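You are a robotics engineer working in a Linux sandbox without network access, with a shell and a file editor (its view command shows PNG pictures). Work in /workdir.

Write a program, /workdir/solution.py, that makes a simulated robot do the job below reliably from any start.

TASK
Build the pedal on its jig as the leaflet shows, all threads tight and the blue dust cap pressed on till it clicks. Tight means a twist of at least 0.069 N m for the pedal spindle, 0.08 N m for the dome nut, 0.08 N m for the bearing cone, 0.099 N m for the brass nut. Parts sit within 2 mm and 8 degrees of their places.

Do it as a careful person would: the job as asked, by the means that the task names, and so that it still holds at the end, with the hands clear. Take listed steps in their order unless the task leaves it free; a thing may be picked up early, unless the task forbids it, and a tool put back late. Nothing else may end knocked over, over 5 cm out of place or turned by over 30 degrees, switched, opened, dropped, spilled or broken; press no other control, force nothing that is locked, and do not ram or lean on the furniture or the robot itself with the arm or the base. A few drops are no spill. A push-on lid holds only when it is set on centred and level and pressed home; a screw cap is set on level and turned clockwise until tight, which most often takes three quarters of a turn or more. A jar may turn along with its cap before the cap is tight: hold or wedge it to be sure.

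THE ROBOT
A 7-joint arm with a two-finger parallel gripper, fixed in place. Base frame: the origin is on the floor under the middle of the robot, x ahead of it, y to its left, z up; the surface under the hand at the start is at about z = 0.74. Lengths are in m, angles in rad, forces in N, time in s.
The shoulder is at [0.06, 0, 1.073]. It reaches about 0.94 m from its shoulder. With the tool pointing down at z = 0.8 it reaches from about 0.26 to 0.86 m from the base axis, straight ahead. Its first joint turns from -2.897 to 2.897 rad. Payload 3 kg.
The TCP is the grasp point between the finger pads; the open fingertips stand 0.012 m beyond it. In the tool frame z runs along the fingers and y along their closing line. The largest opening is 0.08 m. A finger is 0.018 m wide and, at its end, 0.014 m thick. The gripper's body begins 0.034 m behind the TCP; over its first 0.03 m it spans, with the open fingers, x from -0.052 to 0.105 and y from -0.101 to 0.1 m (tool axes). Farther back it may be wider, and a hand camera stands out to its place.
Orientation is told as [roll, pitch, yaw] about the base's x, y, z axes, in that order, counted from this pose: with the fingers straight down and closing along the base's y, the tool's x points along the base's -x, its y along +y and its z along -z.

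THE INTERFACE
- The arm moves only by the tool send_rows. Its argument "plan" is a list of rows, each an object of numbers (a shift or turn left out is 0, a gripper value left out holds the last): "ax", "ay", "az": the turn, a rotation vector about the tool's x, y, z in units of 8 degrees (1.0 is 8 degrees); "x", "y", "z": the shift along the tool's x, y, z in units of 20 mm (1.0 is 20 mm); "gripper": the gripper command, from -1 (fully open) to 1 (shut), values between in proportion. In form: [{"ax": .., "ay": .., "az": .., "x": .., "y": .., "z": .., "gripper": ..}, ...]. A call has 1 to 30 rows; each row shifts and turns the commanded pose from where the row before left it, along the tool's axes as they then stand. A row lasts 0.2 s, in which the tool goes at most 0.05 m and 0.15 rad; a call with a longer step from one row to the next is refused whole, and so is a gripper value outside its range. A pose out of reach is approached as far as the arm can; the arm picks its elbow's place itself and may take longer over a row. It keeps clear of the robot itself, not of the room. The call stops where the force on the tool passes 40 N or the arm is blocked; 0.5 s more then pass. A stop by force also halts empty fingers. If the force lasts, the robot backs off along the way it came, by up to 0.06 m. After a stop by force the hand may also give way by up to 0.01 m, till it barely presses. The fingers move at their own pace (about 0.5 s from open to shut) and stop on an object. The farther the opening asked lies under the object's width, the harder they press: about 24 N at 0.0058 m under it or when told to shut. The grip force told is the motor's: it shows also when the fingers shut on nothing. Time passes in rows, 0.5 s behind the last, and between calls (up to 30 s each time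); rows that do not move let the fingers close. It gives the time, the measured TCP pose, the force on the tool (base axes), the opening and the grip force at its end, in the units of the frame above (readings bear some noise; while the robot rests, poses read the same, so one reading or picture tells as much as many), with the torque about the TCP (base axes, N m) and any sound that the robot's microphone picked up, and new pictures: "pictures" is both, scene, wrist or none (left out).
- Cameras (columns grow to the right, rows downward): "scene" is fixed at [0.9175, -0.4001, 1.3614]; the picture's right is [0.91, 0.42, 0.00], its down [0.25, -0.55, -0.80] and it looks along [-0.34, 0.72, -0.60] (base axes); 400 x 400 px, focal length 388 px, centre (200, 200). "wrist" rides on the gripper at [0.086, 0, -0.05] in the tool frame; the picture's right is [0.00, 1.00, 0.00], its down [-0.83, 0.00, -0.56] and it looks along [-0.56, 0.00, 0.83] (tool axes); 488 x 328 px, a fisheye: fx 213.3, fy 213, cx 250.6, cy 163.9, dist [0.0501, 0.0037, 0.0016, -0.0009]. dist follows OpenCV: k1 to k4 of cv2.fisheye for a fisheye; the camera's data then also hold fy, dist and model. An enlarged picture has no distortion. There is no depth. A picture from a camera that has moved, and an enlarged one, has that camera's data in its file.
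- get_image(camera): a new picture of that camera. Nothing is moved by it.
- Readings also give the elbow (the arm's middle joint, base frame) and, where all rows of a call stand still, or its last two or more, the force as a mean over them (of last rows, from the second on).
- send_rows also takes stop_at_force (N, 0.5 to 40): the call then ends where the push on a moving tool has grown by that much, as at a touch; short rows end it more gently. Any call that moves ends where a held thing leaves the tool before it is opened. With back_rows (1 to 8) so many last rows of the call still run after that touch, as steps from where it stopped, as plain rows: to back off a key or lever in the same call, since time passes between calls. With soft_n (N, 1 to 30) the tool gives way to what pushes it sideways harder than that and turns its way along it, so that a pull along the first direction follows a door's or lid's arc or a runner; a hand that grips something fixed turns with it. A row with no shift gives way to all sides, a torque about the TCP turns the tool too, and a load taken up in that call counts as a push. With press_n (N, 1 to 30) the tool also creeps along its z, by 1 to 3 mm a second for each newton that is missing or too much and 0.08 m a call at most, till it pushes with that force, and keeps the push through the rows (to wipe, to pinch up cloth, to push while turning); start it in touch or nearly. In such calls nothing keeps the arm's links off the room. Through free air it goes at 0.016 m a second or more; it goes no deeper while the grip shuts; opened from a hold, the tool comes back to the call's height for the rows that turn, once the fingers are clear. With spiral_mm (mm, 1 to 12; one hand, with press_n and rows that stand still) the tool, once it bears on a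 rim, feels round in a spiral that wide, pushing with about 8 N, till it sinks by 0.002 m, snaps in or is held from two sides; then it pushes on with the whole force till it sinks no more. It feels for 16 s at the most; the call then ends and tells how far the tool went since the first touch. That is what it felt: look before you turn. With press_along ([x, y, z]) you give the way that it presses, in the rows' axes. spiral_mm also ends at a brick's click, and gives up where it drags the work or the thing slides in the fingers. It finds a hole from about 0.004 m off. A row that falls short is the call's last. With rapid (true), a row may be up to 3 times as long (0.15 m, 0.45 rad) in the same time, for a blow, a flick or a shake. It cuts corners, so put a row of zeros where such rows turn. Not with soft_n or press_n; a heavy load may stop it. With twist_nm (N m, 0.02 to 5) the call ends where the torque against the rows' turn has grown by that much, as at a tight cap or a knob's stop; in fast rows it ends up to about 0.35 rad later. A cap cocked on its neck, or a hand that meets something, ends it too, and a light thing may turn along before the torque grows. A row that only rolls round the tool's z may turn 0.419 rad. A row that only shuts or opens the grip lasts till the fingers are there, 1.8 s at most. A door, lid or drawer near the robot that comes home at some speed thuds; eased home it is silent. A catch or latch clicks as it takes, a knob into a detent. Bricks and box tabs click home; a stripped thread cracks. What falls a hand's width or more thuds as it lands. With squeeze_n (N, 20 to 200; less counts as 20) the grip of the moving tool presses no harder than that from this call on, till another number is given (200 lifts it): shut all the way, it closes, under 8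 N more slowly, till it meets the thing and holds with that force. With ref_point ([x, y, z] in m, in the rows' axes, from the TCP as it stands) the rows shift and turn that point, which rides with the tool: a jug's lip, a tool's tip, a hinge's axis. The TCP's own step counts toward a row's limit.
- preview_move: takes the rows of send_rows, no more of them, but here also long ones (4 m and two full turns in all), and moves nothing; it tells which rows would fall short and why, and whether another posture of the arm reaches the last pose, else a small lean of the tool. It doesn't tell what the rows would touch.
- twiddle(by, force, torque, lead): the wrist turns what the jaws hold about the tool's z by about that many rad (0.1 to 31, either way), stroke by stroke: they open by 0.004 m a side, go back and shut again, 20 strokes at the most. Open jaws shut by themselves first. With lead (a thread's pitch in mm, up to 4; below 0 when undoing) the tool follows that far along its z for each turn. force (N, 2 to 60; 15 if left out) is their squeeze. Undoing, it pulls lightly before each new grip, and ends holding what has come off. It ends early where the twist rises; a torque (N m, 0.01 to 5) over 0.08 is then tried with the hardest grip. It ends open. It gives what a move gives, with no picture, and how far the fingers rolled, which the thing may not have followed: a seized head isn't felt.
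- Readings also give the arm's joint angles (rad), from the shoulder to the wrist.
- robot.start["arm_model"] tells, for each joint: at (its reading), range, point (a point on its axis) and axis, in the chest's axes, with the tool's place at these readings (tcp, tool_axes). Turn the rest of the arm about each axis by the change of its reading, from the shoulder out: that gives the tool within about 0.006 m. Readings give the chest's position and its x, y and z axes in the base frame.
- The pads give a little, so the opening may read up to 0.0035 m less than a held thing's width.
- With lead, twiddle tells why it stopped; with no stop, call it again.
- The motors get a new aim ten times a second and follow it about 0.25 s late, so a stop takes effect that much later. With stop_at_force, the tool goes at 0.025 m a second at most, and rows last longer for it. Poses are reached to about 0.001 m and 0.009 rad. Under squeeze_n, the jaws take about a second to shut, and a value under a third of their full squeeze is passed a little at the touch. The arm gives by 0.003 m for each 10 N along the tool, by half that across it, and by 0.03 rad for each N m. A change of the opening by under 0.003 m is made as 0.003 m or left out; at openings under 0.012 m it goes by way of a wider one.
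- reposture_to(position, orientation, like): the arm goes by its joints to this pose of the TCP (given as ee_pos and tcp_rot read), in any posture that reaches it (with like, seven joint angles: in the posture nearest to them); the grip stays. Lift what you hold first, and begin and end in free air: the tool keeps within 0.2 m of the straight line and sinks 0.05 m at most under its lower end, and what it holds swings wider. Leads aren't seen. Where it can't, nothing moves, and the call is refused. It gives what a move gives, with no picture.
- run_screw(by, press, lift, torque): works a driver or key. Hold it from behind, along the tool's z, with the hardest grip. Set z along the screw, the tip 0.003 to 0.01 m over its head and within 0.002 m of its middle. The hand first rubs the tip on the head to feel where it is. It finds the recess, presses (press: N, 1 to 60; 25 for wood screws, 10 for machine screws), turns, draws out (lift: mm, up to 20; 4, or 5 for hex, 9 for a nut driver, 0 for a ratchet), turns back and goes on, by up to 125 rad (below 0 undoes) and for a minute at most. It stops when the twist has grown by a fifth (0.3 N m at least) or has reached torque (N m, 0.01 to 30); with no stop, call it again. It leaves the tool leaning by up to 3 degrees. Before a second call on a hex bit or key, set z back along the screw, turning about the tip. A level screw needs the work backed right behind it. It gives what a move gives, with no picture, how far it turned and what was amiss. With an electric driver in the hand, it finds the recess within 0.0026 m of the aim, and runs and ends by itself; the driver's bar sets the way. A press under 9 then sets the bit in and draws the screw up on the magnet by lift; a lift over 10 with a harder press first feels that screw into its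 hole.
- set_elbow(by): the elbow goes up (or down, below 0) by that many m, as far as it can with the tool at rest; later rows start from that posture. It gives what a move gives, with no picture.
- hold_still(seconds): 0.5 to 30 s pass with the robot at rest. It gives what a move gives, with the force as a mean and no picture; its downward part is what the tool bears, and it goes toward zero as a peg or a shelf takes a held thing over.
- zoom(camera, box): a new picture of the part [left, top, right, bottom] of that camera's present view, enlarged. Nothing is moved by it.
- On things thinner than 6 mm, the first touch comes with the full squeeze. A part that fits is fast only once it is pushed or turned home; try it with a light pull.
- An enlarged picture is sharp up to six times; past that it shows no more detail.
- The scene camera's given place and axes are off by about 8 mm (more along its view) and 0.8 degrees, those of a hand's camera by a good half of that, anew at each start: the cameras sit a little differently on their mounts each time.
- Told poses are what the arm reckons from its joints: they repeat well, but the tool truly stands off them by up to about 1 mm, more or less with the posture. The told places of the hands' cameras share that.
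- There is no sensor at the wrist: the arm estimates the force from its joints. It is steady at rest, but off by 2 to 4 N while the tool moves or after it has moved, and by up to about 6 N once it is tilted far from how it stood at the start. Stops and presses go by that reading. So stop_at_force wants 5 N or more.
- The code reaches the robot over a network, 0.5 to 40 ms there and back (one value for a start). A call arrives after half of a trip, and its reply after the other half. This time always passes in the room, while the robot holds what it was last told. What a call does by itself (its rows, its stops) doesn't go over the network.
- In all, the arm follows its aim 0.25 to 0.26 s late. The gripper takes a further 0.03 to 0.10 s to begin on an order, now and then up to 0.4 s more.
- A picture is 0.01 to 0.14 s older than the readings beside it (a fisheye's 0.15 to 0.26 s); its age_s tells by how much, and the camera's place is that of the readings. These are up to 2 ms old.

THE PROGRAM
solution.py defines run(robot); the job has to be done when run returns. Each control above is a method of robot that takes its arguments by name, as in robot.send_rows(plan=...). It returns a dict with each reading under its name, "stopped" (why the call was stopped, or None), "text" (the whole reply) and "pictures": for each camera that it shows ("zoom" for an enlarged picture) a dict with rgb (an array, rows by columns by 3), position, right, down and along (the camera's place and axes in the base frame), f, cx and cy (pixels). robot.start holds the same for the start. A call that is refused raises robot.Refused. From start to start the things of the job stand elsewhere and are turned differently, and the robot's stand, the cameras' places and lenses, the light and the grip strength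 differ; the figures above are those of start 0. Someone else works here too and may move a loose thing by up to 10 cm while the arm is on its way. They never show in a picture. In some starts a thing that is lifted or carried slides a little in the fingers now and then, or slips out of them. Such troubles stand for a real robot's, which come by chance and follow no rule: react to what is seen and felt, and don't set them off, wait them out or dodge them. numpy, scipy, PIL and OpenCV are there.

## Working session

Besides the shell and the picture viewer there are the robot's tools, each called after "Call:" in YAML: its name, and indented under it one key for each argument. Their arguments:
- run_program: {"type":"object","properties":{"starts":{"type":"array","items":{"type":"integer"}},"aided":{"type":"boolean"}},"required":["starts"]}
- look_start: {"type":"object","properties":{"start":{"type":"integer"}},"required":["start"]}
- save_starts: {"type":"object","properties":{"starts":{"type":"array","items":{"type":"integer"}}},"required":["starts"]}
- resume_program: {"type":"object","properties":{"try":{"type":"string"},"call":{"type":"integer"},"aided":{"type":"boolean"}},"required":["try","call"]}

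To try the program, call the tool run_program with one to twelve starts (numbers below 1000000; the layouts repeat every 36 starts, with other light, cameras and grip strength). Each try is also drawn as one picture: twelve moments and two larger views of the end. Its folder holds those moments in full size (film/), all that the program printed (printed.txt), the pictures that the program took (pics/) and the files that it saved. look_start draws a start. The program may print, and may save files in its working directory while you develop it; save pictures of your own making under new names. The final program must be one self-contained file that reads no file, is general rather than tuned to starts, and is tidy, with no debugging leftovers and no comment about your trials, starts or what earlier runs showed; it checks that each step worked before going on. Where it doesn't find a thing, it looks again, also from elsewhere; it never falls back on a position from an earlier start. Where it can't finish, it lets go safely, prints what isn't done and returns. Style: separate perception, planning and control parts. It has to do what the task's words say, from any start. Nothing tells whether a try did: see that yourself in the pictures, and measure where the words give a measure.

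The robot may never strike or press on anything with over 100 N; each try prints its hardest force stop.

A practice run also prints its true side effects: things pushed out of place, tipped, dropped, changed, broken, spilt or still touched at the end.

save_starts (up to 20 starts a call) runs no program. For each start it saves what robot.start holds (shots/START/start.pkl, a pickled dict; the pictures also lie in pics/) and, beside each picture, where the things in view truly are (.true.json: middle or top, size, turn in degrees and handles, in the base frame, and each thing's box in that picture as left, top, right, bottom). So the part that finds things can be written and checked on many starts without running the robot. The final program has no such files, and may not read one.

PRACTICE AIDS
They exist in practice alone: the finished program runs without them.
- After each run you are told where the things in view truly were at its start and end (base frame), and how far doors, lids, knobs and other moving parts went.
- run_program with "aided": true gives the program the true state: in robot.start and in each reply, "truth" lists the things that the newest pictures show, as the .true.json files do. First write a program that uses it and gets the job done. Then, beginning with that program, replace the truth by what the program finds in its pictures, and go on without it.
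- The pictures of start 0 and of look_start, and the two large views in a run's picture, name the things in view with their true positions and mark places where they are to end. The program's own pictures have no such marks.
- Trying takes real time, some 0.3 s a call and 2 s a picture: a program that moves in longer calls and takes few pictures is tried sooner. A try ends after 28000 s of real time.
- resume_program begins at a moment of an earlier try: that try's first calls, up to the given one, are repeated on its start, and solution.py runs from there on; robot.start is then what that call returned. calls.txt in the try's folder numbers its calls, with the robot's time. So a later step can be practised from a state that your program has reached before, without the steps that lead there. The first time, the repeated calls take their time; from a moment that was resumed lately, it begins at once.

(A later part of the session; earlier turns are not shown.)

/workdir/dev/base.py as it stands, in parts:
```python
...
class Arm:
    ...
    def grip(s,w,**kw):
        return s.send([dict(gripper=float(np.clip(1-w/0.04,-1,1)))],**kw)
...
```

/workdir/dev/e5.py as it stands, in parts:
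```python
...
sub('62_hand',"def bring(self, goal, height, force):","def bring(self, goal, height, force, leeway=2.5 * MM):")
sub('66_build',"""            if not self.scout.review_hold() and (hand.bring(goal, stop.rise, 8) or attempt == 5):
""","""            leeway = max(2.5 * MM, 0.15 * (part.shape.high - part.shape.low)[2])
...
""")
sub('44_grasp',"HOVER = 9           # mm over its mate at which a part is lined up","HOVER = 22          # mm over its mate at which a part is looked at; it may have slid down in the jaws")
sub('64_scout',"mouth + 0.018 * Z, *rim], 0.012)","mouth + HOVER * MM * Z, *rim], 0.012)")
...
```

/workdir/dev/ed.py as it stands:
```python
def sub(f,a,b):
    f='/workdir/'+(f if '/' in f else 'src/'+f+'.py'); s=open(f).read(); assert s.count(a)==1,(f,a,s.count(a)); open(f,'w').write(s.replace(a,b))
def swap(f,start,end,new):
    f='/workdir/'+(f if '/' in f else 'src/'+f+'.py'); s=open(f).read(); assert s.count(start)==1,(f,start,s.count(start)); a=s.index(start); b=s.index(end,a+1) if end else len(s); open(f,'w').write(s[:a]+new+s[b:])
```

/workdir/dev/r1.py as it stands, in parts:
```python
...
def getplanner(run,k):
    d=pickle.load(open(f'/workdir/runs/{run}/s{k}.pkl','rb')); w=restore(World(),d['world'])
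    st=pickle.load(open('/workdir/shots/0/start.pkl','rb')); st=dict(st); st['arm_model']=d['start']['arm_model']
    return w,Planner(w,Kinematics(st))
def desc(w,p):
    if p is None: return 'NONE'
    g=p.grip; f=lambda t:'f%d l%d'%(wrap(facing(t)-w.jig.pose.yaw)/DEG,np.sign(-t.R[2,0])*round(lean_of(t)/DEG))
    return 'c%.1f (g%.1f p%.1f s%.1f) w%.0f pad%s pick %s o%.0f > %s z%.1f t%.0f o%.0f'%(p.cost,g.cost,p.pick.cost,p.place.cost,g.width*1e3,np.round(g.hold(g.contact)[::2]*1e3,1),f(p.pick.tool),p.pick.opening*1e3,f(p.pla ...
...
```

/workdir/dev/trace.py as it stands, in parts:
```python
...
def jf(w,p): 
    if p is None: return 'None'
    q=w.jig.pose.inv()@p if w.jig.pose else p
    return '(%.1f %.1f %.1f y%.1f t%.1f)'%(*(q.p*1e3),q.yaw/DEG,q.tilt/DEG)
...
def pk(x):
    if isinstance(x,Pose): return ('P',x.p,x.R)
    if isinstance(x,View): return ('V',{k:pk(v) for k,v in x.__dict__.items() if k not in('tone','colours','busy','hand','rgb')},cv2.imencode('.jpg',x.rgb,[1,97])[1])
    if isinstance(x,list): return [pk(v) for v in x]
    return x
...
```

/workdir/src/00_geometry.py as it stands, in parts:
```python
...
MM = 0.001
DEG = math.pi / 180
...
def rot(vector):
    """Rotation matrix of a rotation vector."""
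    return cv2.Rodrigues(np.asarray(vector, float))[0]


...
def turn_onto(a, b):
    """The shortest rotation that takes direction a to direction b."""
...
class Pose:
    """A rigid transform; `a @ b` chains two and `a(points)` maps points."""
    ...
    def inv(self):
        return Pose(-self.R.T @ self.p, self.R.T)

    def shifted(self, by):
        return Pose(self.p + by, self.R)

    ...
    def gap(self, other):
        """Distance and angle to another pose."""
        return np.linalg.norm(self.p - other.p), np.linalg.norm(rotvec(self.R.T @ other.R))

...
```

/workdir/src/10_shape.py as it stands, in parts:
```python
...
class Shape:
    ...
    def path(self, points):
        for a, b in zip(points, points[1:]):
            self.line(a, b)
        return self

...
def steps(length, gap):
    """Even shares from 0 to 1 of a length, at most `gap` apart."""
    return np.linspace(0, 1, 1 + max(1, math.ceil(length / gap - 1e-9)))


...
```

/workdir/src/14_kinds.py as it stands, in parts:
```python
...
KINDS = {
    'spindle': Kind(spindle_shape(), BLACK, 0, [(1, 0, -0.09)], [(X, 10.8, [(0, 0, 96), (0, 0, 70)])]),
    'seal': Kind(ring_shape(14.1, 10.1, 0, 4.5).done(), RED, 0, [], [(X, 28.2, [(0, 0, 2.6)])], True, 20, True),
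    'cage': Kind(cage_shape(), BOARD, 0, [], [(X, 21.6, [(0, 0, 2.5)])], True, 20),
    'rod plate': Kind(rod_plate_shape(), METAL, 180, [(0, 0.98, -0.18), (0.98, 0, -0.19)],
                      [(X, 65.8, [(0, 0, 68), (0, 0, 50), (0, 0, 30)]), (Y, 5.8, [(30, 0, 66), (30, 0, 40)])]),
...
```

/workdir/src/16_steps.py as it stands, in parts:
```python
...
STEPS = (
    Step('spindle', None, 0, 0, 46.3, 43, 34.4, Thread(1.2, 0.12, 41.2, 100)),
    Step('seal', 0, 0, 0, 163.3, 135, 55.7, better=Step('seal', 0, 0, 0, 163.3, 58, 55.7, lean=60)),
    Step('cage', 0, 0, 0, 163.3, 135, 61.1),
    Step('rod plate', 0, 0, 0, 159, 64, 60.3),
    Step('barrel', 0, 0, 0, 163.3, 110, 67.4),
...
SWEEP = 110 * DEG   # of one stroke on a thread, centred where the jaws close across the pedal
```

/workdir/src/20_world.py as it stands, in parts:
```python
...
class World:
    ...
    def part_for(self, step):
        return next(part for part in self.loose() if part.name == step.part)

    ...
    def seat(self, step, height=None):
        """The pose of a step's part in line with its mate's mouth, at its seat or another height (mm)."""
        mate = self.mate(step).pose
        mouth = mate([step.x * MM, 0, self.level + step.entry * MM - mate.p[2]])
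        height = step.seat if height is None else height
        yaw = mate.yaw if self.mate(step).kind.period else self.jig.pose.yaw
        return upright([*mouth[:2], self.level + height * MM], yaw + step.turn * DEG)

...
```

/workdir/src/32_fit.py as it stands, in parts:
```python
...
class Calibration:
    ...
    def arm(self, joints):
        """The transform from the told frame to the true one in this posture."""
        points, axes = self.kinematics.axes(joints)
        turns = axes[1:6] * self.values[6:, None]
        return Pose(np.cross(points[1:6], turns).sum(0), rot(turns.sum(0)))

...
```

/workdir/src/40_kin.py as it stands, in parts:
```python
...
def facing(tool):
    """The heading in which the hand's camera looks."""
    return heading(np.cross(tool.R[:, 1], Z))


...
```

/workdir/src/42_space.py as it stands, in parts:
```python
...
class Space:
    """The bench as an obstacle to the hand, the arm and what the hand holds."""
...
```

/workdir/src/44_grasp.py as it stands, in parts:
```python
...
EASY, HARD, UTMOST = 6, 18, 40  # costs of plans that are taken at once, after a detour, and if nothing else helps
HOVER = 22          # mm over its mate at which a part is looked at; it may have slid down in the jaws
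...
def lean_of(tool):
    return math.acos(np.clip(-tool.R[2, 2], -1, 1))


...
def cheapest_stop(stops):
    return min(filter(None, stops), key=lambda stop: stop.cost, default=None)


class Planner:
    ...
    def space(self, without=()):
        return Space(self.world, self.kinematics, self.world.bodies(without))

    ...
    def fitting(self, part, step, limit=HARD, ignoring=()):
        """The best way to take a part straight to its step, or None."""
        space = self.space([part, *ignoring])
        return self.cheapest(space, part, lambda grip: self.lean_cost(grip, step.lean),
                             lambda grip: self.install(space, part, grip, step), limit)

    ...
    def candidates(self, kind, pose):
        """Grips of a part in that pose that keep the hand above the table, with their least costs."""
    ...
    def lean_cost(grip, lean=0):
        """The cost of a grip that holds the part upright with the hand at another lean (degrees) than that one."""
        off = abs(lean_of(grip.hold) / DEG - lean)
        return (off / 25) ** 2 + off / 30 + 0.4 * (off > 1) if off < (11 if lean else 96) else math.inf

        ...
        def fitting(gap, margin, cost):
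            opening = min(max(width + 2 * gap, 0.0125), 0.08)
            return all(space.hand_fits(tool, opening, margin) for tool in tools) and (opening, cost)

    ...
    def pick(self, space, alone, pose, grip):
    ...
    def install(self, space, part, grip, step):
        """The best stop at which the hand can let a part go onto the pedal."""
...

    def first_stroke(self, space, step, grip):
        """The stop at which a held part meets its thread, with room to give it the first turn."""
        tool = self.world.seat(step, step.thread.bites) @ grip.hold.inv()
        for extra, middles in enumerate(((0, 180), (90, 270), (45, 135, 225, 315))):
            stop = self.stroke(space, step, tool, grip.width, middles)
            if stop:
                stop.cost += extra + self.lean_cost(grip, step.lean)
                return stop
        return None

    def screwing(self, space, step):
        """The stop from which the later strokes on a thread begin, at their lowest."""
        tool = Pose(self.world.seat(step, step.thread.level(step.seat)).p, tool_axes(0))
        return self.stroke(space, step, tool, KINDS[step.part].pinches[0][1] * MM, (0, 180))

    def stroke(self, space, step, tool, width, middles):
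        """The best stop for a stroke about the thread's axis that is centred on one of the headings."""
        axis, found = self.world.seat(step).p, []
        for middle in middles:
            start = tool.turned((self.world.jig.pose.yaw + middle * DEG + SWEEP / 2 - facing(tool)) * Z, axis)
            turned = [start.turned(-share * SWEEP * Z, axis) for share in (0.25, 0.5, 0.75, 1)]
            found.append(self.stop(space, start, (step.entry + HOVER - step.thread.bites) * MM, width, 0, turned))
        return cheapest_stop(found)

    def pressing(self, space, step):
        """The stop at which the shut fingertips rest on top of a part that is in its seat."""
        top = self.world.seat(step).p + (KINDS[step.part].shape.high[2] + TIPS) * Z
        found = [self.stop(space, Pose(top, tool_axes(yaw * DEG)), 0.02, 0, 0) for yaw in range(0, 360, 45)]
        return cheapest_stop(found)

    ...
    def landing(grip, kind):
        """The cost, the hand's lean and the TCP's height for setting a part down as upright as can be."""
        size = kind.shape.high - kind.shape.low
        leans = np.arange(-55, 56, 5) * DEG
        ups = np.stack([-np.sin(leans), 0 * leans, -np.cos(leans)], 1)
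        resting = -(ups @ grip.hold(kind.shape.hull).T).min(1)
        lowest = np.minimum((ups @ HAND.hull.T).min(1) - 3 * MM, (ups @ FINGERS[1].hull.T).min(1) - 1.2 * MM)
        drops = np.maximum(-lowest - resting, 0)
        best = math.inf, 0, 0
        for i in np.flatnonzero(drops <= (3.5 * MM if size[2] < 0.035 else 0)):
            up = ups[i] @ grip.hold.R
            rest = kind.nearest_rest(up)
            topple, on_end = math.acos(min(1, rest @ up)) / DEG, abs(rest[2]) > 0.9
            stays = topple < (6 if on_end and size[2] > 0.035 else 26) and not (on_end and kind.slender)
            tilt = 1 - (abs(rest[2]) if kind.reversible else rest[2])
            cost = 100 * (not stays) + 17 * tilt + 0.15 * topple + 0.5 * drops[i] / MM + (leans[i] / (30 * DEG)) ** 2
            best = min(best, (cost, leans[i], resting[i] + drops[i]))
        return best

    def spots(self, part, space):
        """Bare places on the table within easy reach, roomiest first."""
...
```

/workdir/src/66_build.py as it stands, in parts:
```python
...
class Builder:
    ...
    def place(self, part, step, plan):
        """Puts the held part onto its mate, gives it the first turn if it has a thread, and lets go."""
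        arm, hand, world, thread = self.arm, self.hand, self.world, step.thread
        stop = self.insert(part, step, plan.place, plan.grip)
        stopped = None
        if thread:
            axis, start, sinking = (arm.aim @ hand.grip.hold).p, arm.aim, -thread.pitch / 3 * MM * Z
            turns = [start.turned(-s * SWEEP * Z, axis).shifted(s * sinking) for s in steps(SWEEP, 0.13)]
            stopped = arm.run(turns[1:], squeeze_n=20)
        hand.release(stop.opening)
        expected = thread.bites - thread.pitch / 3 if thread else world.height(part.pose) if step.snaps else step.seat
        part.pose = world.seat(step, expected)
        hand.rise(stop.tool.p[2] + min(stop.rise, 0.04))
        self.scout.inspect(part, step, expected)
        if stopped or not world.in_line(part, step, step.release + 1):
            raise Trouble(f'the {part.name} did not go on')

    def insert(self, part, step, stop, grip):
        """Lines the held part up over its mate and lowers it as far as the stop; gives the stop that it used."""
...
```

```bash
cd /workdir; for f in $(grep -l "slipped out" runs/03[2-9]*/log.txt); do echo "--- $f"; grep -B4 -A3 "slipped out" $f | cut -c1-170; done | head -150
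```

```text
--- runs/032_start86/log.txt
 128  93  conf #8 s0.85 alone 0.79/179 flat (31.1 108.5 0.5 y-154.9 t0.2) d [-0.1 -0.4  0.4]
 130  95  align 2 [0.2 0.3 1.9] 0.4deg
 135  99  took o10.7/11.0 F24 off [ 0.3  0.  -0.5]
 137 100   * send_rows z103.4 F [-1.8, 1.1, -0.1] o0.0 stopped in row 7: the held thing left the tool; the commanded pose is now the measured one
 137 100 TROUBLE the dome nut slipped out of the jaws o0.0 F18.8
 138 101 awkward ['dome nut']
 151 104  look #9 dome nut s0.81 flat (260.0 122.6 0.1 y119.7 t0.2) moved 0.8 0.3s
 151 104  plan transfer dome nut NONE 0.1s
--- runs/032_start91/log.txt
 558 342  look #44 reflector s0.83 flat (144.1 -9.5 10.3 y2.5 t0.0) moved 0.3 0.3s
 558 342  plan fitting reflector c2.7 w16 pad[0 4] pick f-177 l0 o26 > f-179 l0 z128 o26 0.7s
 562 345  conf #45 s0.90 alone 0.77/87 flat (143.9 -9.4 9.8 y2.3 t0.1) d [ 0.   0.2 -0.5]
 570 349  align 4 [-0.1 -0.1 -0.9] 49.2deg
 576 353 TROUBLE the reflector slipped out of the jaws o3.5 F17.2
 577 354 == STEP 7 reflector real 866 cpu 50
 577 354 TROUBLE there is no way for the arm o8.7 F0.0
 578 355 == STEP 7 reflector real 868 cpu 51
--- runs/033_start115/log.txt
 677 402  plan fitting rod plate c2.9 w66 pad[0 8] pick f-144 l15 o76 > f-90 l15 z60 o76 0.8s
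 687 407  conf #49 s0.80 alone 0.87/588 FREE (-325.9 63.9 1.8 y-54.8 t6.9) d [ 0.2  0.1 -0.1]
 689 409  align 2 [-0.   0.2  0.3] 0.2deg
 695 413   * send_rows z111.2 F [-0.7, -1.6, 0.1] o0.0 stopped in row 5: the held thing left the tool; the commanded pose is now the measured one
 695 413 TROUBLE the rod plate slipped out of the jaws o0.0 F22.7
 696 414 == STEP 3 rod plate real 875 cpu 85
 705 420  line #50 rod plate s0.14 (0.3 -0.0 60.3 y0.1 t0.0) exp 60.3 0.6s
 711 423  line #51 rod plate s0.20 (1.2 -0.4 60.3 y-0.9 t0.0) exp 60.3 0.8s
--- runs/038_start190/log.txt
 581 355  plan fitting block c0.6 w25 pad[0 4] pick f24 l0 o35 > f-179 l0 z72 o35 0.3s
 587 358  conf #45 s0.85 alone 0.80/255 flat (-57.5 -99.2 -0.2 y-155.5 t0.1) d [-0.   0.  -0.1]
 591 362  align 4 [-0.5  0.  -1. ] 0.3deg
 596 366   * send_rows z90.1 F [-0.4, 0.8, 1.0] o0.0 stopped in row 4: the held thing left the tool; the commanded pose is now the measured one
 596 366 TROUBLE the block slipped out of the jaws o0.0 F30.8
 597 367 == STEP 5 block real 759 cpu 60
 605 373  seat #0 s0.79 (30.0 -0.1 146.1 y0.0 t0.0) was (30.4 -0.3 146.1 y0.0 t0.0)
 605 373  line #46 block s0.08 (30.3 -1.4 67.2 y4.9 t1.1) exp 67.2 0.8s
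--- runs/038_start194/log.txt
1653 1048  conf #138 s0.71 alone 0.72/230 flat (-190.3 -112.4 20.9 y-175.1 t89.9) d [ 0.9 -0.  -0.1]
1658 1053  align 5 [ 0.1 -0.1 -0.9] 0.4deg
1663 1057  took o25.1/25.4 F24 off [0.3 0.  0.1]
1667 1058   * send_rows z151.2 F [0.2, 0.4, -0.2] o0.0 stopped in row 18: the held thing left the tool; the commanded pose is now the measured one
1667 1058 TROUBLE the block slipped out of the jaws o0.0 F19.2
1668 1059 == STEP 6 block real 2329 cpu 389
1675 1065  seat #0 s0.17 (-30.0 0.0 146.1 y180.0 t0.0) was (-30.0 0.0 146.1 y180.0 t0.0)
1675 1065  line #139 block s0.06 (-28.7 -0.3 67.2 y-177.6 t1.2) exp 67.2 0.7s
--- runs/039_start216/log.txt
1135 618  conf #84 s0.81 alone 0.78/194 flat (-340.5 -119.3 0.5 y-136.0 t0.2) d [ 0.1 -0.1  0.4]
1139 622  align 4 [ 0.   0.3 -0.4] 0.4deg
1144 626  took o10.3/11.0 F24 off [-0.2  0.   0. ]
1147 627   * send_rows z194.6 F [-1.6, 0.1, 0.6] o0.0 heard: thud | stopped in row 15: the held thing left the tool; the commanded pose is now the measured one
1147 627 TROUBLE the dome nut slipped out of the jaws o0.0 F18.3
1148 628 == STEP 11 dome nut real 1748 cpu 234
1154 634  seat #0 s0.71 (-29.9 2.1 146.1 y-2.8 t0.0) was (-29.3 1.9 146.1 y-2.7 t0.0)
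1154 634  line #85 dome nut s0.22 (-30.1 1.9 142.3 y9.4 t0.1) exp 139.3 1.0s
--- runs/039_start220/log.txt
1450 816  conf #106 s0.67 alone 0.67/147 flat (-156.3 -151.5 22.9 y-179.7 t0.2) d [ 0.1 -0.1 -0. ]
1454 820  align 4 [0.4 0.3 0. ] 0.1deg
1459 824  took o21.1/21.6 F19 off [-0.4  0.   0.2]
1462 825   * send_rows z199.2 F [-0.6, -0.6, 0.9] o0.0 heard: thud | stopped in row 11: the held thing left the tool; the commanded pose is now the measured one
1462 825 TROUBLE the cage slipped out of the jaws o0.0 F3.6
1462 826 == STEP 12 cage real 2107 cpu 239
1472 834  line #107 cage s0.26 (1.2 0.6 140.2 y0.0 t0.1) exp 140.2 1.2s
1477 837  line #108 cage s0.28 (1.2 0.6 140.2 y-0.0 t0.1) exp 140.2 1.6s
--- runs/039_start224/log.txt
 147  99  conf #9 s0.73 alone 0.64/215 flat (81.3 -188.3 -0.2 y112.2 t0.1) d [-0.3  0.6 -0.3]
 149 101  align 2 [ 0.2 -0.1 -0.2] 0.3deg
 155 105  took o25.2/25.4 F22 off [0.5 0.  0.6]
 156 106   * send_rows z94.2 F [-0.4, -1.0, -3.7] o0.0 stopped in row 6: the held thing left the tool; the commanded pose is now the measured one
 156 106 TROUBLE the block slipped out of the jaws o0.0 F16.9
 168 130 survey #10 4.1s rod plate (-400.9 -126.5 17.8 y99.7 t100.5); cap (68.3 -99.8 28.7 y-135.0 t178.2); block (150.6 -195.8 10.1 y140.1 t90.0); block (20.0 -131.7 -0.
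 168 130 awkward ['rod plate', 'block', 'dome nut', 'cap']
 183 133  look #11 rod plate s0.86 flat (-400.7 -126.5 18.1 y99.9 t100.3) moved 0.5 0.7s
--
2099 1157  conf #162 s0.66 alone 0.67/138 flat (4.4 -131.5 15.5 y-87.5 t90.3) d [ 0.  -0.1 -0.1]
2102 1161  align 4 [ 0.1  0.2 -0.1] 0.3deg
2109 1165  took o30.0/31.0 F21 off [0.1 0.  0.2]
2111 1166   * send_rows z155.1 F [-2.4, 0.0, -3.0] o26.3 heard: thud | stopped in row 11: the held thing left the tool; the commanded pose is now the measured one
2111 1166 TROUBLE the cap slipped out of the jaws o26.3 F0.0
2112 1167 == STEP 16 cap real 3063 cpu 287
2121 1173  line #163 cap s0.08 (-0.0 -0.1 139.1 y0.4 t0.1) exp 139.5 0.7s
2125 1176  line #164 cap s0.08 (-0.0 -0.0 139.5 y-0.0 t0.0) exp 139.5 0.9s
--- runs/039_start229/log.txt
 649 379  plan fitting block c5.3 w29 pad[0 8] pick f108 l0 o39 > f89 l0 z108 o37 1.1s
 665 385  conf #46 s0.75 alone 0.65/333 flat (36.5 -100.6 -0.3 y19.0 t0.2) d [ 0.   0.2 -0.3]
 668 387  align 2 [-0.4  0.3 -1.1] 0.1deg
 673 391   * send_rows z92.8 F [-1.7, 0.3, -1.4] o0.0 stopped in row 3: the held thing left the tool; the commanded pose is now the measured one
 673 391 TROUBLE the block slipped out of the jaws o0.0 F16.2
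 673 392 == STEP 5 block real 890 cpu 110
 681 398  seat #0 s0.63 (30.4 -0.1 146.1 y-0.1 t0.0) was (30.8 -0.2 146.1 y-0.2 t0.0)
 681 398  line #47 block s0.09 (31.0 -0.2 67.2 y0.6 t0.8) exp 67.2 1.0s
```

```bash
cd /workdir/dev; cat > /tmp/t3.py <<'E'
import sys; sys.path.insert(0,'/workdir/dev')
from r1 import *
import collections
rng=np.random.default_rng(1)
run=sys.argv[1]; k=int(sys.argv[2]); st=STEPS[k]; up=KINDS[st.part].rests[0]
for rep in range(4):
    w,pl=getplanner(run,k); part=w.part_for(st); part.pose=None
    s=pl.spots(part,pl.space())[rep%2]
    P=Pose(s,rot(rng.uniform(0,6.3)*Z)@turn_onto(up,Z)); P=P.shifted((s-P(part.shape.centre))*[1,1,0]); part.pose=P.shifted((w.level-P(part.shape.hull)[:,2].min())*Z)
    sp=pl.space([part]); alone=Space(w,pl.kinematics,[(part.shape,part.pose)])
    opts=sorted([(c+pl.lean_cost(g),p,g) for c,p,g in pl.candidates(part.kind,part.pose)],key=rating)
    print(jf(w,part.pose),len(opts))
    n=0
    for c,p,g in opts[:400]:
        if c>40: break
        T=p@g.hold.inv(); pk=pl.pick(sp,alone,p,g)
        if pk:
            ins=pl.install(sp,part,g,st); n+=1
            print('  %.1f'%c,'con',g.contact*1e3,np.round(g.hold(g.contact)*1e3,1),'l%d'%(np.sign(T.R[2,0])*lean_of(T)/DEG),'pick %.1f'%pk.cost,'hl %d'%(lean_of(g.hold)/DEG),ins and '%.1f'%ins.cost)
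            if n>4: break
    t=time.time(); print(desc(w,pl.fitting(part,st,UTMOST)),time.time()-t)
E
OMP_NUM_THREADS=1 python3 /tmp/t3.py 039_start234 0; cat ../src/12_models.py | sed -n 1,150p | grep -n "def spindle_shape" -A12;  grep -n "def hand_shape" -A16 ../src/12_models.py; grep -n "def finger_shape" -A16 ../src/12_models.py;  grep -n "def board_shape" -A22 ../src/12_models.py
```

```text
(-374.8 -64.0 15.4 y94.4 t95.1) 731
  10.3 con [ 0.  0. 70.] [0. 0. 8.] l40 pick 4.5 hl 54 None
  10.5 con [ 0.  0. 70.] [-4.5  0.   8.5] l45 pick 3.7 hl 50 None
  10.9 con [ 0.  0. 70.] [0. 0. 8.] l35 pick 4.0 hl 59 None
  10.9 con [ 0.  0. 70.] [-4.5  0.   8.5] l40 pick 2.5 hl 54 None
  11.0 con [ 0.  0. 96.] [-4.5  0.   8.5] l35 pick 2.0 hl 59 None
NONE 12.13986611366272
(-341.2 121.4 15.4 y-106.8 t95.1) 731
  10.0 con [ 0.  0. 96.] [-4.5  0.   8.5] l45 pick 3.3 hl 50 None
  10.3 con [ 0.  0. 70.] [0. 0. 8.] l40 pick 4.9 hl 54 None
  10.4 con [ 0.  0. 96.] [-4.5  0.   8.5] l40 pick 2.8 hl 54 None
  10.5 con [ 0.  0. 70.] [-4.5  0.   8.5] l45 pick 3.3 hl 50 None
  10.8 con [ 0.  0. 96.] [-5.   0.   9.3] l50 pick 3.9 hl 45 6.2
c12.1 (g2.0 p3.9 s6.2) w11 pad[-5.   9.3] pick f-107 l-50 o21 > f55 l45 z41.2 t0 o21 1.7095632553100586
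(-430.5 39.6 15.4 y-38.0 t95.2) 731
  10.2 con [ 0.  0. 70.] [-4.5  0.   8.5] l50 pick 4.2 hl 45 None
  10.3 con [ 0.  0. 70.] [0. 0. 8.] l40 pick 5.9 hl 54 None
  10.4 con [ 0.  0. 96.] [-4.5  0.   8.5] l40 pick 3.8 hl 54 None
  10.5 con [ 0.  0. 70.] [-4.5  0.   8.5] l45 pick 3.9 hl 50 None
  10.9 con [ 0.  0. 70.] [0. 0. 8.] l35 pick 6.3 hl 59 None
NONE 13.017327547073364
(-340.5 121.2 15.4 y-107.5 t95.1) 731
  9.7 con [ 0.  0. 96.] [-4.5  0.   8.5] l50 pick 3.9 hl 45 6.2
  10.0 con [ 0.  0. 96.] [-4.5  0.   8.5] l45 pick 3.3 hl 50 None
  10.2 con [ 0.  0. 70.] [-4.5  0.   8.5] l50 pick 3.9 hl 45 None
  10.3 con [ 0.  0. 70.] [0. 0. 8.] l40 pick 4.9 hl 54 None
  10.4 con [ 0.  0. 96.] [-4.5  0.   8.5] l40 pick 2.9 hl 54 None
c11.0 (g0.9 p3.9 s6.2) w11 pad[-4.5  8.5] pick f-107 l-50 o21 > f55 l45 z41.2 t0 o21 0.7821671962738037
120:def spindle_shape():
121-    profile = [(7, 0), (7, 12), (7.5, 12), (7.5, 19.7), (12.9, 19.7), (12.9, 21.2), (9.9, 21.2), (9.9, 25.4),
122-               (8.9, 26.4), (6, 26.4), (6, 29.8), (5.4, 30.6), (5.4, 105.1), (3.85, 106.7), (3.85, 127.3),
123-               (3.05, 128.9)]
124-    return Shape().lathe(profile, rims=[4, 5, 7, 8, 12, 15]).done()
125-
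126-
127-def barrel_shape():
128-    shape = Shape().lathe([(8.5, 1.1), (8.5, 68.9)], rims=[]).circle(6, 1).circle(6, 69)
129-    for z in (0, 70):
130-        shape.circle(8.5, z).circle(7, z)
131-    return shape.done()
132-
92:def hand_shape():
93-    """The hand without its fingers, in the tool's frame: palm, cable box, camera, boom and wrist."""
94-    shape = Shape().solid(box(56, 202), -100, box(52, 202), -34)
95-    shape.prism(rect(-52, -26, -24, 24), -97, -47)
96-    shape.solid(rect(74, 118, -22, 22), -63, rect(96, 104, -22, 22), -40)
97-    shape.solid(rect(84, 98, -22, 22), -87, rect(74, 118, -22, 22), -63)
98-    shape.prism(rect(26, 98, -14, 14), -112, -80)
99-    shape.prism(rect(-46, 46, -92, 46, cut=20), -145, -100)
100-    return shape.prism(ngon(8, 52), -270, -145).done()
101-
102-
103-def board_shape(pegs, holders=()):
104-    """A parts board. Each peg is its place and the radius and top of each of its steps."""
105-    shape = Shape(3.0).prism(box(175, 235), 0, 10, lower=False, sides=False)
106-    for at, *profile in pegs:
107-        for (r, top), foot in zip(profile, [10] + [top for _, top in profile]):
108-            shape.lathe([(r, foot), (r, top)], at, rims=[1])
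77:def finger_shape(side):
78-    """One finger in the tool's frame, with the jaws shut."""
79-    def across(x, near, far):
80-        return rect(-x, x, *sorted((side * near, side * far)))
81-
82-    shape = Shape(0.7).solid(across(8.5, 0, 14.3), -5.5, across(8.4, 0, 14.3), 12)
83-    shape.solid(across(9.5, 13, 25), -22, across(8.8, 8, 15), -5.5)
84-    shape.solid(across(10.5, 9, 26), -36, across(9.5, 13, 25), -22)
85-    for a, b in (((8.45, 9.37, -4.5), (8.45, 9.37, 8)), ((-8.25, 1, -5.5), (-8.25, 7, -5.5)),
86-                 ((7.4, 1, 10.85), (7.4, 11, 10.85)), ((8.45, 14.3, -4.5), (8.45, 14.3, 8)),
87-                 ((7, 8, -5.5), (-8, 8, -5.5))):
88-        shape.line(np.multiply(a, (1, side, 1)), np.multiply(b, (1, side, 1)))
89-    return shape.done(halo=0.5)
90-
91-
92-def hand_shape():
93-    """The hand without its fingers, in the tool's frame: palm, cable box, camera, boom and wrist."""
103:def board_shape(pegs, holders=()):
104-    """A parts board. Each peg is its place and the radius and top of each of its steps."""
105-    shape = Shape(3.0).prism(box(175, 235), 0, 10, lower=False, sides=False)
106-    for at, *profile in pegs:
107-        for (r, top), foot in zip(profile, [10] + [top for _, top in profile]):
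108-            shape.lathe([(r, foot), (r, top)], at, rims=[1])
109-    for at in holders:
110-        shape.prism(box(15, 24, at), 10, 24, lower=False)
111-    return shape.done()
112-
113-
114-def leaflet_shape():
115-    """The leaflet on its stand; the origin is the middle of its lower edge and it leans toward +y."""
116-    shape = Shape(8.0).solid(rect(-210, 210, 0, 160), 0, rect(-210, 210, 135, 137), 265)
117-    return shape.path([(-210, 0, 0), (210, 0, 0), (210, 135, 265), (-210, 135, 265), (-210, 0, 0)]).done()
118-
119-
120-def spindle_shape():
121-    profile = [(7, 0), (7, 12), (7.5, 12), (7.5, 19.7), (12.9, 19.7), (12.9, 21.2), (9.9, 21.2), (9.9, 25.4),
122-               (8.9, 26.4), (6, 26.4), (6, 29.8), (5.4, 30.6), (5.4, 105.1), (3.85, 106.7), (3.85, 127.3),
123-               (3.05, 128.9)]
124-    return Shape().lathe(profile, rims=[4, 5, 7, 8, 12, 15]).done()
125-
```

```bash
cd /workdir/dev; python3 - <<'E'
from ed import *
swap('44_grasp','    def first_stroke(','    def screwing(','''    def first_stroke(self, space, step, grip):
        """The stop at which a held part meets its thread, with room to give it the first turn."""
        tool = self.world.seat(step, step.thread.bites) @ grip.hold.inv()
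        for extra, middles, sweep in ((0, (0, 180), SWEEP), (1, (90, 270), SWEEP), (2, (45, 135, 225, 315), SWEEP),
                                      (EASY, range(0, 360, 30), SWEEP / 3)):
            stop = self.stroke(space, step, tool, grip.width, middles, sweep)
            if stop:
                stop.cost += extra + self.lean_cost(grip, step.lean)
                return stop
        return None

''')
swap('44_grasp','    def stroke(self, space','    def pressing(','''    def stroke(self, space, step, tool, width, middles, sweep=SWEEP):
        """The best stop for a stroke about the thread's axis that is centred on one of the headings."""
        axis, found = self.world.seat(step).p, []
        for middle in middles:
            start = tool.turned((self.world.jig.pose.yaw + middle * DEG + sweep / 2 - facing(tool)) * Z, axis)
            turned = [start.turned(-share * sweep * Z, axis) for share in (0.25, 0.5, 0.75, 1)]
            found.append(self.stop(space, start, (step.entry + HOVER - step.thread.bites) * MM, width, 0, turned))
        return cheapest_stop(found)

''')
sub('66_build','''            axis, start, sinking = (arm.aim @ hand.grip.hold).p, arm.aim, -thread.pitch / 3 * MM * Z
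            turns = [start.turned(-s * SWEEP * Z, axis).shifted(s * sinking) for s in steps(SWEEP, 0.13)]
''','''            axis, start, sweep = (arm.aim @ hand.grip.hold).p, arm.aim, stop.tool.gap(stop.onward[-1])[1]
            sinking = -thread.pitch * MM * sweep / (2 * math.pi) * Z
            turns = [start.turned(-s * sweep * Z, axis).shifted(s * sinking) for s in steps(sweep, 0.13)]
''')
sub('44_grasp','''            stays = topple < (6 if on_end and size[2] > 0.035 else 26) and not (on_end and kind.slender)
''','''            stays = topple < (6 if on_end and size[2] > 0.035 else 72 if size[2] < 0.1 * size[0] else 26)
            stays = stays and not (on_end and kind.slender)
''')
E
OMP_NUM_THREADS=1 timeout 560 python3 d1.py 039_start234 spindle cup_plate | cut -c1-200;  OMP_NUM_THREADS=1 timeout 560 python3 d1.py 039_start216 spindle cup_plate reflector | cut -c1-200
```

```text
spindle [0. 0. 1.] fit c0.3 (g0.0 p0.0 s0.3) w11 pad[0. 4.] pick f149 l0 o21 > f-124 l0 z41.2 t0 o21 0s
spindle [ 1.   0.  -0.1] T c19 t95 ; utmost c17.2 (g1.4 p3.5 s12.3) w11 pad[-4.5  8.5] pick f-44 l-45 o21 > f168 l50 z41.2 t0 o21 10s
spindle [ 1.   0.  -0.1] T c19 t95 ; utmost c17.2 (g1.4 p3.5 s12.3) w11 pad[-4.5  8.5] pick f-44 l-45 o21 > f168 l50 z41.2 t0 o21 6s
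cup plate [0. 0. 1.] fit c5.5 (g3.0 p2.0 s0.4) w34 pad[ 0.  10.5] pick f72 l0 o42 > f-180 l0 z137.0 t0 o44 0s
cup plate [-0. -0. -1.] T c36 t180 ; utmost NONE 3s
cup plate [-0. -0. -1.] T c36 t180 ; utmost NONE 2s
spindle [0. 0. 1.] fit c0.3 (g0.0 p0.0 s0.3) w11 pad[0. 4.] pick f149 l0 o21 > f-125 l0 z41.2 t0 o21 0s
spindle [ 1.   0.  -0.1] T c19 t95 ; utmost c11.0 (g0.9 p3.8 s6.3) w11 pad[-4.5  8.5] pick f-167 l-50 o21 > f54 l45 z41.2 t0 o21 6s
spindle [ 1.   0.  -0.1] T c19 t95 ; utmost c11.3 (g0.9 p4.1 s6.3) w11 pad[-4.5  8.5] pick f12 l-50 o21 > f54 l45 z41.2 t0 o21 4s
reflector [0. 0. 1.] fit c0.3 (g0.0 p0.0 s0.3) w4 pad[0. 4.] pick f117 l0 o14 > f90 l0 z128.0 t0 o14 0s
reflector [1. 0. 0.] T c22 t95 ; utmost c16.7 (g6.5 p5.7 s4.5) w16 pad[-5.5 10.3] pick f-54 l-50 o24 > f-179 l40 z128.0 t0 o26 5s
reflector [1. 0. 0.] T c22 t95 ; utmost c16.7 (g6.5 p5.7 s4.5) w16 pad[-5.5 10.3] pick f-54 l-50 o24 > f-179 l40 z128.0 t0 o26 7s
cup plate [0. 0. 1.] fit c5.5 (g3.0 p2.1 s0.4) w34 pad[ 0.  10.5] pick f163 l0 o42 > f-180 l0 z137.0 t0 o44 0s
cup plate [-0. -0. -1.] T c36 t180 ; utmost NONE 3s
cup plate [-0. -0. -1.] T c36 t180 ; utmost NONE 3s
```

```bash
cd /workdir; cat src/36_bench.py src/38_close.py
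```

```text
class Chart:
    """The colours that some views show on the bench's plane."""

    CELL = 4 * MM

    def __init__(self, views, centre, half):
        line = np.arange(-half, half, self.CELL)
        self.points = centre + np.stack([*np.meshgrid(line, line), np.zeros((len(line),) * 2)], -1)
        self.seen = np.array([view.colour_at(self.points) for view in views])

    def share(self, *colours):
        """For each cell, the share of its views that show one of the colours."""
        return np.float32(np.isin(self.seen, colours).sum(0) / np.maximum((self.seen != UNSEEN).sum(0), 1))

    def place(self, stencil, yaws, allowed=True):
        """The level pose in which a stencil fits best, and the fit (0 to 1).

        The stencil is a list of colours, each with the polygons (mm) that are to show them.
        """
        half = 2 + int(max(np.hypot(*q) for _, polygons in stencil for p in polygons for q in p) * MM / self.CELL)
        shares, found = [self.share(*colours) for colours, _ in stencil], []
        for yaw in yaws:
            fit = np.float32(allowed)
            for share, (_, polygons) in zip(shares, stencil):
                kernel = np.zeros((2 * half + 1,) * 2, np.float32)
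                outlines = [np.array(p) @ rot(yaw * Z)[:2, :2].T * MM / self.CELL + half for p in polygons]
                cv2.fillPoly(kernel, [np.int32(16 * outline) for outline in outlines], 1, shift=4)
                fit = fit * cv2.filter2D(share, -1, kernel / kernel.sum(), borderType=cv2.BORDER_CONSTANT)
            found.append((fit.max(), upright(self.points[np.unravel_index(fit.argmax(), fit.shape)], yaw)))
        return max(found, key=rating)

    def table(self):
        """The corners of the table's top, as far as it was seen."""
        wood = cv2.morphologyEx(np.uint8(self.share(WOOD, BOARD) > 0), cv2.MORPH_OPEN, np.ones((5, 5), np.uint8))
        _, labels, stats, _ = cv2.connectedComponentsWithStats(wood)
        points = self.points[labels == 1 + stats[1:, cv2.CC_STAT_AREA].argmax()]
        return points[ConvexHull(points[:, :2]).vertices]


def spot_jig(view, level):
    """Roughly where the view shows the jig's teal base with wood around it; None if it does not."""
    chart = Chart([view], np.array([0, 0, level + 0.01]), 1.0)
    stencil = [((TEAL,), [ngon(12, 45)]), ((WOOD, BOARD), [ngon(12, 75), ngon(12, 125)])]
    fit, pose = chart.place(stencil, [0], np.linalg.norm(chart.points[..., :2], axis=-1) < 0.95)
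    return fit, pose.p - 0.01 * Z


def find_leaflet(chart, views):
    """The pose at which the leaflet's white lower edge meets the wood, or None."""
    stencil = [((WOOD, BOARD), [rect(-210, 210, -22, -6)]), ((METAL,), [rect(-200, 200, 4, 14)]),
               ((WOOD,), [rect(-240, -220, 0, 12)]), ((WOOD,), [rect(220, 240, 0, 12)])]
    fit, pose = chart.place(stencil, np.arange(0, 360, 4) * DEG)
    if fit < 0.4:
        return None
    return fit_pose(LEAFLET.shape, pose, views, (10, 10, 0.2, 0.05, 0.05, 3), reaches=(10, 8, 6, 4, 3), pivot=np.zeros(3))


def find_boards(world, views):
    """Places both boards; gives whether they showed clearly."""
    chart = Chart(views, world.jig.pose([0, 0, 0.01]), 0.5)
    stencil = [((BOARD,), [box(168, 228)]), ((WOOD, METAL, BLACK, TEAL), [box(184, 244), box(208, 268)])]
    allowed, outlines = np.ones(chart.points.shape[:2], bool), []
    for _ in world.boards:
        fit, pose = chart.place(stencil, np.arange(0, 180, 3) * DEG, allowed)
        if fit < 0.4:
            return False
        allowed &= np.linalg.norm(chart.points - pose.p, axis=-1) > 0.17
        pose = fit_pose(BLANK, pose.shifted(-0.01 * Z), views, (8, 8, 0.2, 0.05, 0.05, 4), reaches=(7, 5, 3, 2, 1.2))
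        outlines.append([pose, pose.turned(math.pi * Z)])

    def merit(board, pose):
        if board.pose is not None:
            return -np.dot(board.pose.gap(pose), (10, 1))
        return sum(np.mean(view.colour_at(pose(part.home[1] + part.shape.core)) == part.kind.colour)
                   for part in world.parts if part.home[0] is board for view in views)

    choices = [poses for order in (outlines, outlines[::-1]) for poses in itertools.product(*order)]
    for board, pose in zip(world.boards, max(choices, key=lambda poses: sum(map(merit, world.boards, poses)))):
        board.pose = pose
    return True


def find_fixtures(world, views):
    """Places the table, the leaflet and the boards; gives whether all of them showed."""
    chart = Chart(views, world.jig.pose.p, 0.56)
    world.table = chart.table()
    world.leaflet.pose = find_leaflet(chart, views) or world.leaflet.pose
    return find_boards(world, views) and world.leaflet.pose is not None


def blobs(world, view, mask, least):
    """The mask's patches on the table that no known thing explains: outlines (pixels) and areas (m^2)."""
    scale = view.scale(np.array([*view.pose.p[:2], world.level]))
    solids = [(view.pose @ pose)(shape.hull) for shape, pose in view.hand[1:]]
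    for thing in world.known():
        pieces = list(map(thing.pose, thing.shape.corners))
        if thing.deck:
            base = pieces.pop(0)
            pieces += [base[[i, (i + 1) % 4, i + 4, (i + 1) % 4 + 4]] for i in range(4)]
        solids += pieces
    on_table = cv2.erode(np.uint8(view.covered([world.table], 0)), np.ones((5, 5), np.uint8))
    mask = on_table * (mask & ~view.covered(solids, round(3 * MM * scale)))
    mask[view.covered([world.leaflet.pose(LEAFLET.shape.hull)], round(9 * MM * scale))] = 0
    for operation, size in ((cv2.MORPH_CLOSE, 3 * MM), (cv2.MORPH_OPEN, 2.5 * MM)):
        mask = cv2.morphologyEx(mask, operation, np.ones((int(size * scale) | 1,) * 2, np.uint8))
    outlines = cv2.findContours(mask, cv2.RETR_EXTERNAL, cv2.CHAIN_APPROX_NONE)[0]
    found = [(outline[:, 0] + 0.5, cv2.contourArea(outline) / scale ** 2) for outline in outlines]
    return [(outline, area) for outline, area in found if area > least]


def find_clutter(world, views):
    """Takes large unexplained patches for things that are in the hand's way."""
    world.clutter = []
    for view in views:
        for outline, _ in blobs(world, view, np.isin(view.colours, (BRASS, AMBER, RED)), 0.0025):
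            corners = view.on_level(outline, world.level + 0.02)[:, :2] / MM
            corners = cv2.approxPolyDP(cv2.convexHull(np.float32(corners)), 4, True)[:, 0]
            if len(corners) > 2:
                shape = Shape(20).prism(corners.tolist(), 0, 50).done()
                world.clutter.append(Thing('clutter', Kind(shape, WOOD), Pose(world.level * Z)))


def seek(part, world, views):
    """The likeness and pose of the best match for a part among the patches that nothing explains."""
    kind, radius = part.kind, part.shape.radius
    seeds = []
    for view in views:
        for penalty, mask in ((0, view.colours == kind.colour), (0.7, view.busy)):
            for outline, _ in blobs(world, view, mask, min(0.15 * radius ** 2, 60 * MM ** 2)):
                sight = view.rays((outline.min(0) + outline.max(0)) / 2)
                size = np.linalg.norm(np.ptp(view.on_level(outline, world.level + 0.01), axis=0)) / 2
                seeds.append((penalty + abs(math.log(size / radius)), view, sight, abs(size - radius)))
    best, tried = (0, None), []
    for _, view, sight, excess in sorted(seeds, key=rating):
        point = view.pose.p + sight * (world.level + 0.008 - view.pose.p[2]) / sight[2]
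        if len(tried) < 10 and best[0] < SURE and all(np.linalg.norm(point - p) > 0.6 * radius for p in tried):
            tried.append(point)
            span = np.clip(excess + 0.2 * radius, 5 * MM, max(radius, 12 * MM))
            score, pose = search(kind, views, resting_poses(kind, view.pose.p, sight, world), span, world.bodies())
            exposed = max(np.mean(~view.hidden(pose(part.shape.core), world.bodies())) for view in views)
            score *= min(1, exposed / 0.6) * 0.6 ** world.letdowns(part, pose)
            if score > best[0] and world.bears(part, pose) and not world.taken(part, pose):
                best = score, pose
    return best


def find_on_peg(world, part, views):
    """The likeness and pose of the best match for a part that stands on its peg."""
    guesses = [world.peg(part) @ Pose(R=R) for R in attitudes(part.kind, [Z])]
    return search(part.kind, views, guesses, 3 * MM, world.bodies([part]), level=True)


def find_parts(world, views, parts, least=LIKELY):
    """Looks for each part where it was, or on its peg, and then for the others all over the table."""
    for part in parts:
        last, part.pose = part.pose, None
        if last:
            score, pose = search(part.kind, views, [last], 3 * MM, world.bodies())
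        else:
            score, pose = find_on_peg(world, part, views)
        if score * 0.8 ** world.letdowns(part, pose) > (LIKELY + least) / 2 and not world.taken(part, pose):
            part.pose = pose
    find_clutter(world, views)
    for part in sorted(parts, key=lambda part: -part.shape.radius):
        if part.pose is None:
            score, pose = seek(part, world, views)
            part.pose = pose if score > least else None


FINE = (1.5, 1, 0.7, 0.5, 0.35)     # mm within which edges are sought, round by round
DOUBT = 0.09    # by how much an unexpected pose has to fit better than the expected one


def polish(world, part, pose, views):
    """Refines a part's pose, taking it to rest flat on something unless the views speak against that.

    Gives the likeness, the pose and whether it is plain that the part rests so.
    """
    others, shape = world.bodies([part]), part.shape
    turn, lift = 0.4 if part.kind.keyed and world.on_peg(part) else 8, 0.8 if len(views) > 1 else 0.1
    free, lead = fit_pose(shape, pose, views, (2, 2, 2, 5, 5, 8), others, FINE), math.inf
    if part.kind.marks:
        pose, lead = likeliest_flip(part.kind.marks, free, views, others)
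        free = fit_pose(shape, pose, views, (2, 2, 2, 5, 5, 8), others, FINE)
    results = [(likeness(part.kind, free, views, others)[0] - DOUBT, free, False)]
    for guess in (pose, free):
        flat = world.settled(part, guess, views[-1].pose.p - guess(shape.centre))
        if flat:
            flat = fit_pose(shape, flat, views, (2, 2, lift, 0.2, 0.2, turn), others, FINE)
            results.append((likeness(part.kind, flat, views, others)[0], flat, lead > 11))
    return max(results, key=rating)


def likeliest_flip(marks, pose, views, others):
    """Of the four poses that fill the same box, the one whose marks are best confirmed, and its lead."""
    flips = [pose @ Pose().turned(math.pi * axis, marks.centre) for axis in (0 * X, X, Y, Z)]
    evidence = [sum((edge_hits(view, marks, flip, others)[0] - 0.45).sum() for view in views) for flip in flips]
    return flips[np.argmax(evidence)], np.diff(sorted(evidence))[-1]


def examine(world, part, views, hints=(), doubts=0):
    """Finds a part in near views of the place where it was, farther off with each doubt; gives what `polish` gives."""
    guesses, found, eye = [part.pose], [part.pose, *hints], views[0].pose.p
    if world.on_peg(part, 0.03):
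        found += [world.peg(part), find_on_peg(world, part, views)[1]]
    if not world.on_peg(part):
        guesses += resting_poses(part.kind, eye, unit(part.centre - eye), world)
    match = search(part.kind, views, guesses, (5 + 7 * doubts) * MM, world.bodies([part]))[1]
    found.append(match)
    if not part.kind.reversible:
        turn = math.pi / 2 * match.R[:, 2] if part.kind.marks else math.pi * unit(np.cross(match.R[:, 2], X + Z))
        found.append(world.settled(part, match.turned(turn, match(part.shape.centre))))
    return max((polish(world, part, pose, views) for pose in filter(None, found)), key=rating)


def measure_hold(kind, grip, views, others):
    """How a part sits in the jaws now, given the grip that they had on it."""
    tool, contact, shape = views[0].tool, grip.contact, kind.shape.squeezed(grip.hold.R[1], 1 - kind.give)
    expected, across = tool @ grip.hold, tool.R[:, 1]
    aside = unit(np.cross(across, expected(contact) - views[0].pose.p))
    away = np.cross(aside, across)

    def fitted(pose, spread):
        pose = fit_pose(shape, pose, views, spread, others, FINE, expected, np.c_[aside, across, away], contact)
        return edge_support(shape, pose, views, others)[0], pose

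    firm = fitted(expected, (0.45, 0.15, 0.1, 0.5, 0.3 if kind.soft else 1.2, 0.5))
    matcher = Matcher(kind, views[:1], expected(shape.centre), 0.02, max(MM, shape.radius / 40), others)
    slides = (matcher.step * lattice(int(0.009 / matcher.step), 0, int(0.013 / matcher.step)) + 0.006 * Z) @ tool.R.T
    tilted = [expected.turned(angle * DEG * across, expected(contact)) for angle in range(-45, 46, 3)]
    match = max((matcher.best(pose, slides) for pose in tilted), key=rating)[1]
    guesses = [pose.shifted(depth * MM * away) for pose in (match, firm[1]) for depth in (-2.5, 0, 2.5)]
    guesses += [expected.shifted(slide * MM * tool.R[:, 2]) for slide in range(-3, 22, 3)]
    slid = max((fitted(guess, (4, 0.15, 3, 0.5, 15, 0.5)) for guess in guesses), key=rating)
    return tool.inv() @ (slid if slid[0] > firm[0] + DOUBT * (2 if kind.soft else 1) else firm)[1]


def measure_seat(world, step, views, others):
    """How well near views show the mouth of a step's mate, and the step's entry pose as it shows there."""
    mate, seat = world.mate(step), world.seat(step, step.entry)
    mouth = mate.pose.inv() @ seat
    start = world.nominal(STEPS[step.mate]) if step.rocks else mate.pose
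    play = 1.5 * MM * (lattice(int(2 * step.sway), 1, 0) @ seat.R.T if step.rocks else lattice(0, 0, 0))
    spread = (step.sway, 1, 0.05, 0.3, 0.3, 3 if step.rocks else 0.1)
    starts = [start @ Pose(R=rot(angle * DEG * Z)) for angle in {-step.swivel, 0, step.swivel}]
    fits = [fit_pose(mate.shape, pose.shifted(shift), views, spread, others, FINE, axes=seat.R, pivot=mouth.p)
            for pose in starts for shift in play]
    support, seen = max(((edge_support(mate.shape, pose, views, others)[0], pose) for pose in fits), key=rating)
    seen = (seen if support > LIKELY else start) @ mouth
    return support, upright([*seen.p[:2], seat.p[2]], seen.yaw)


def find_in_line(world, part, step, views, expected):
    """Looks for a part on the line of its seat: upright at about the expected height, unless the views
    speak against that. Gives the likeness and the pose."""
    kind, shape, others, seat = part.kind, part.shape, world.bodies([part]), world.seat(step, expected)
    yaws = [Pose(R=rot(angle * DEG * Z)) for angle in ((0, 15, 30, 45) if kind.period == 60 else (0,))]

    def fitted(pose, spread):
        pose = fit_pose(shape, pose, views, spread, others, FINE)
        return likeness(kind, pose, views, others)[0], pose

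    if step.thread or step.snaps:
        slack = 0.5 if step.rocks and len(views) > 1 else 0.1
        near = [fitted(seat.shifted(rise * MM * Z) @ yaw, (slack, slack, 1.5, 0.3, 0.3, 10))
                for yaw in yaws for rise in (-1, 0, 1)]
    else:
        play = MM * (1.5 * lattice(1, 0, 0) if step.x else 0.8 * lattice(1, 1, 0)) @ seat.R.T
        near = [fitted(seat.shifted(shift), (1, 1, 0.03, *[1 if step.x else 0.1] * 2, 5)) for shift in play]
    span = (step.entry + 3 - step.seat) * MM
    matcher = Matcher(kind, views, world.seat(step)(shape.centre) + span / 2 * Z, span, MM, others)
    bases = [world.seat(step).shifted(share * span * Z) @ yaw for share in steps(span, 8 * MM) for yaw in yaws]
    guesses = sorted((matcher.best(base, MM * lattice(3, 3, 4)) for base in bases), key=rating)[-2:]
    far = [fitted(matcher.climb(*guess, 6 * DEG)[1], (1.5, 1.5, 2, 8, 8, 10)) for guess in guesses]
    return max(near + [(score - DOUBT, pose) for score, pose in far if world.height(pose) > step.seat - 1], key=rating)
```

```bash
cd /workdir/dev; python3 - <<'E'
from ed import *
sub('44_grasp','leans = np.arange(-55, 56, 5) * DEG\n','flat = size[2] < 0.1 * size[0]\n        leans = (np.arange(-70, 71, 5) if flat else np.arange(-55, 56, 5)) * DEG\n')
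sub('44_grasp','72 if size[2] < 0.1 * size[0] else 26','72 if flat else 26')
E
OMP_NUM_THREADS=1 timeout 560 python3 d1.py 039_start234  cup_plate | cut -c1-200;  OMP_NUM_THREADS=1 timeout 560 python3 d1.py 039_start216  cup_plate | cut -c1-200
```

```text
cup plate [0. 0. 1.] fit c5.4 (g3.0 p2.0 s0.4) w34 pad[ 0.  10.5] pick f94 l0 o42 > f-180 l0 z137.0 t0 o44 0s
cup plate [0. 0. 1.] fit c5.5 (g3.0 p2.1 s0.4) w34 pad[ 0.  10.5] pick f49 l0 o42 > f-180 l0 z137.0 t0 o44 0sTraceback (most recent call last):
  File "/workdir/dev/d1.py", line 16, in <module>
    p=(st.better and pl.fitting(part,st.better)) or pl.fitting(part,st,EASY)
                                                    ~~~~~~~~~~^^^^^^^^^^^^^^
  File "/workdir/src/44_grasp.py", line 94, in fitting
    return self.cheapest(space, part, lambda grip: self.lean_cost(grip, step.lean),
           ~~~~~~~~~~~~~^^^^^^^^^^^^^^^^^^^^^^^^^^^^^^^^^^^^^^^^^^^^^^^^^^^^^^^^^^^
                         lambda grip: self.install(space, part, grip, step), limit)
                         ^^^^^^^^^^^^^^^^^^^^^^^^^^^^^^^^^^^^^^^^^^^^^^^^^^^^^^^^^^
  File "/workdir/src/44_grasp.py", line 153, in cheapest
    alone = Space(self.world, self.kinematics, [(part.shape, part.pose)])
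  File "/workdir/src/42_space.py", line 26, in __init__
    cloud = np.vstack([np.zeros((0, 3))] + [pose(shape.skin) for shape, pose in bodies])
                                            ~~~~^^^^^^^^^^^^
TypeError: 'NoneType' object is not callable
Traceback (most recent call last):
  File "/workdir/dev/d1.py", line 16, in <module>
    p=(st.better and pl.fitting(part,st.better)) or pl.fitting(part,st,EASY)
                                                    ~~~~~~~~~~^^^^^^^^^^^^^^
  File "/workdir/src/44_grasp.py", line 94, in fitting
    return self.cheapest(space, part, lambda grip: self.lean_cost(grip, step.lean),
           ~~~~~~~~~~~~~^^^^^^^^^^^^^^^^^^^^^^^^^^^^^^^^^^^^^^^^^^^^^^^^^^^^^^^^^^^
  File "/workdir/src/44_grasp.py", line 153, in cheapest
    alone = Space(self.world, self.kinematics, [(part.shape, part.pose)])
  File "/workdir/src/42_space.py", line 26, in __init__
    cloud = np.vstack([np.zeros((0, 3))] + [pose(shape.skin) for shape, pose in bodies])
                                            ~~~~^^^^^^^^^^^^
TypeError: 'NoneType' object is not callable
```

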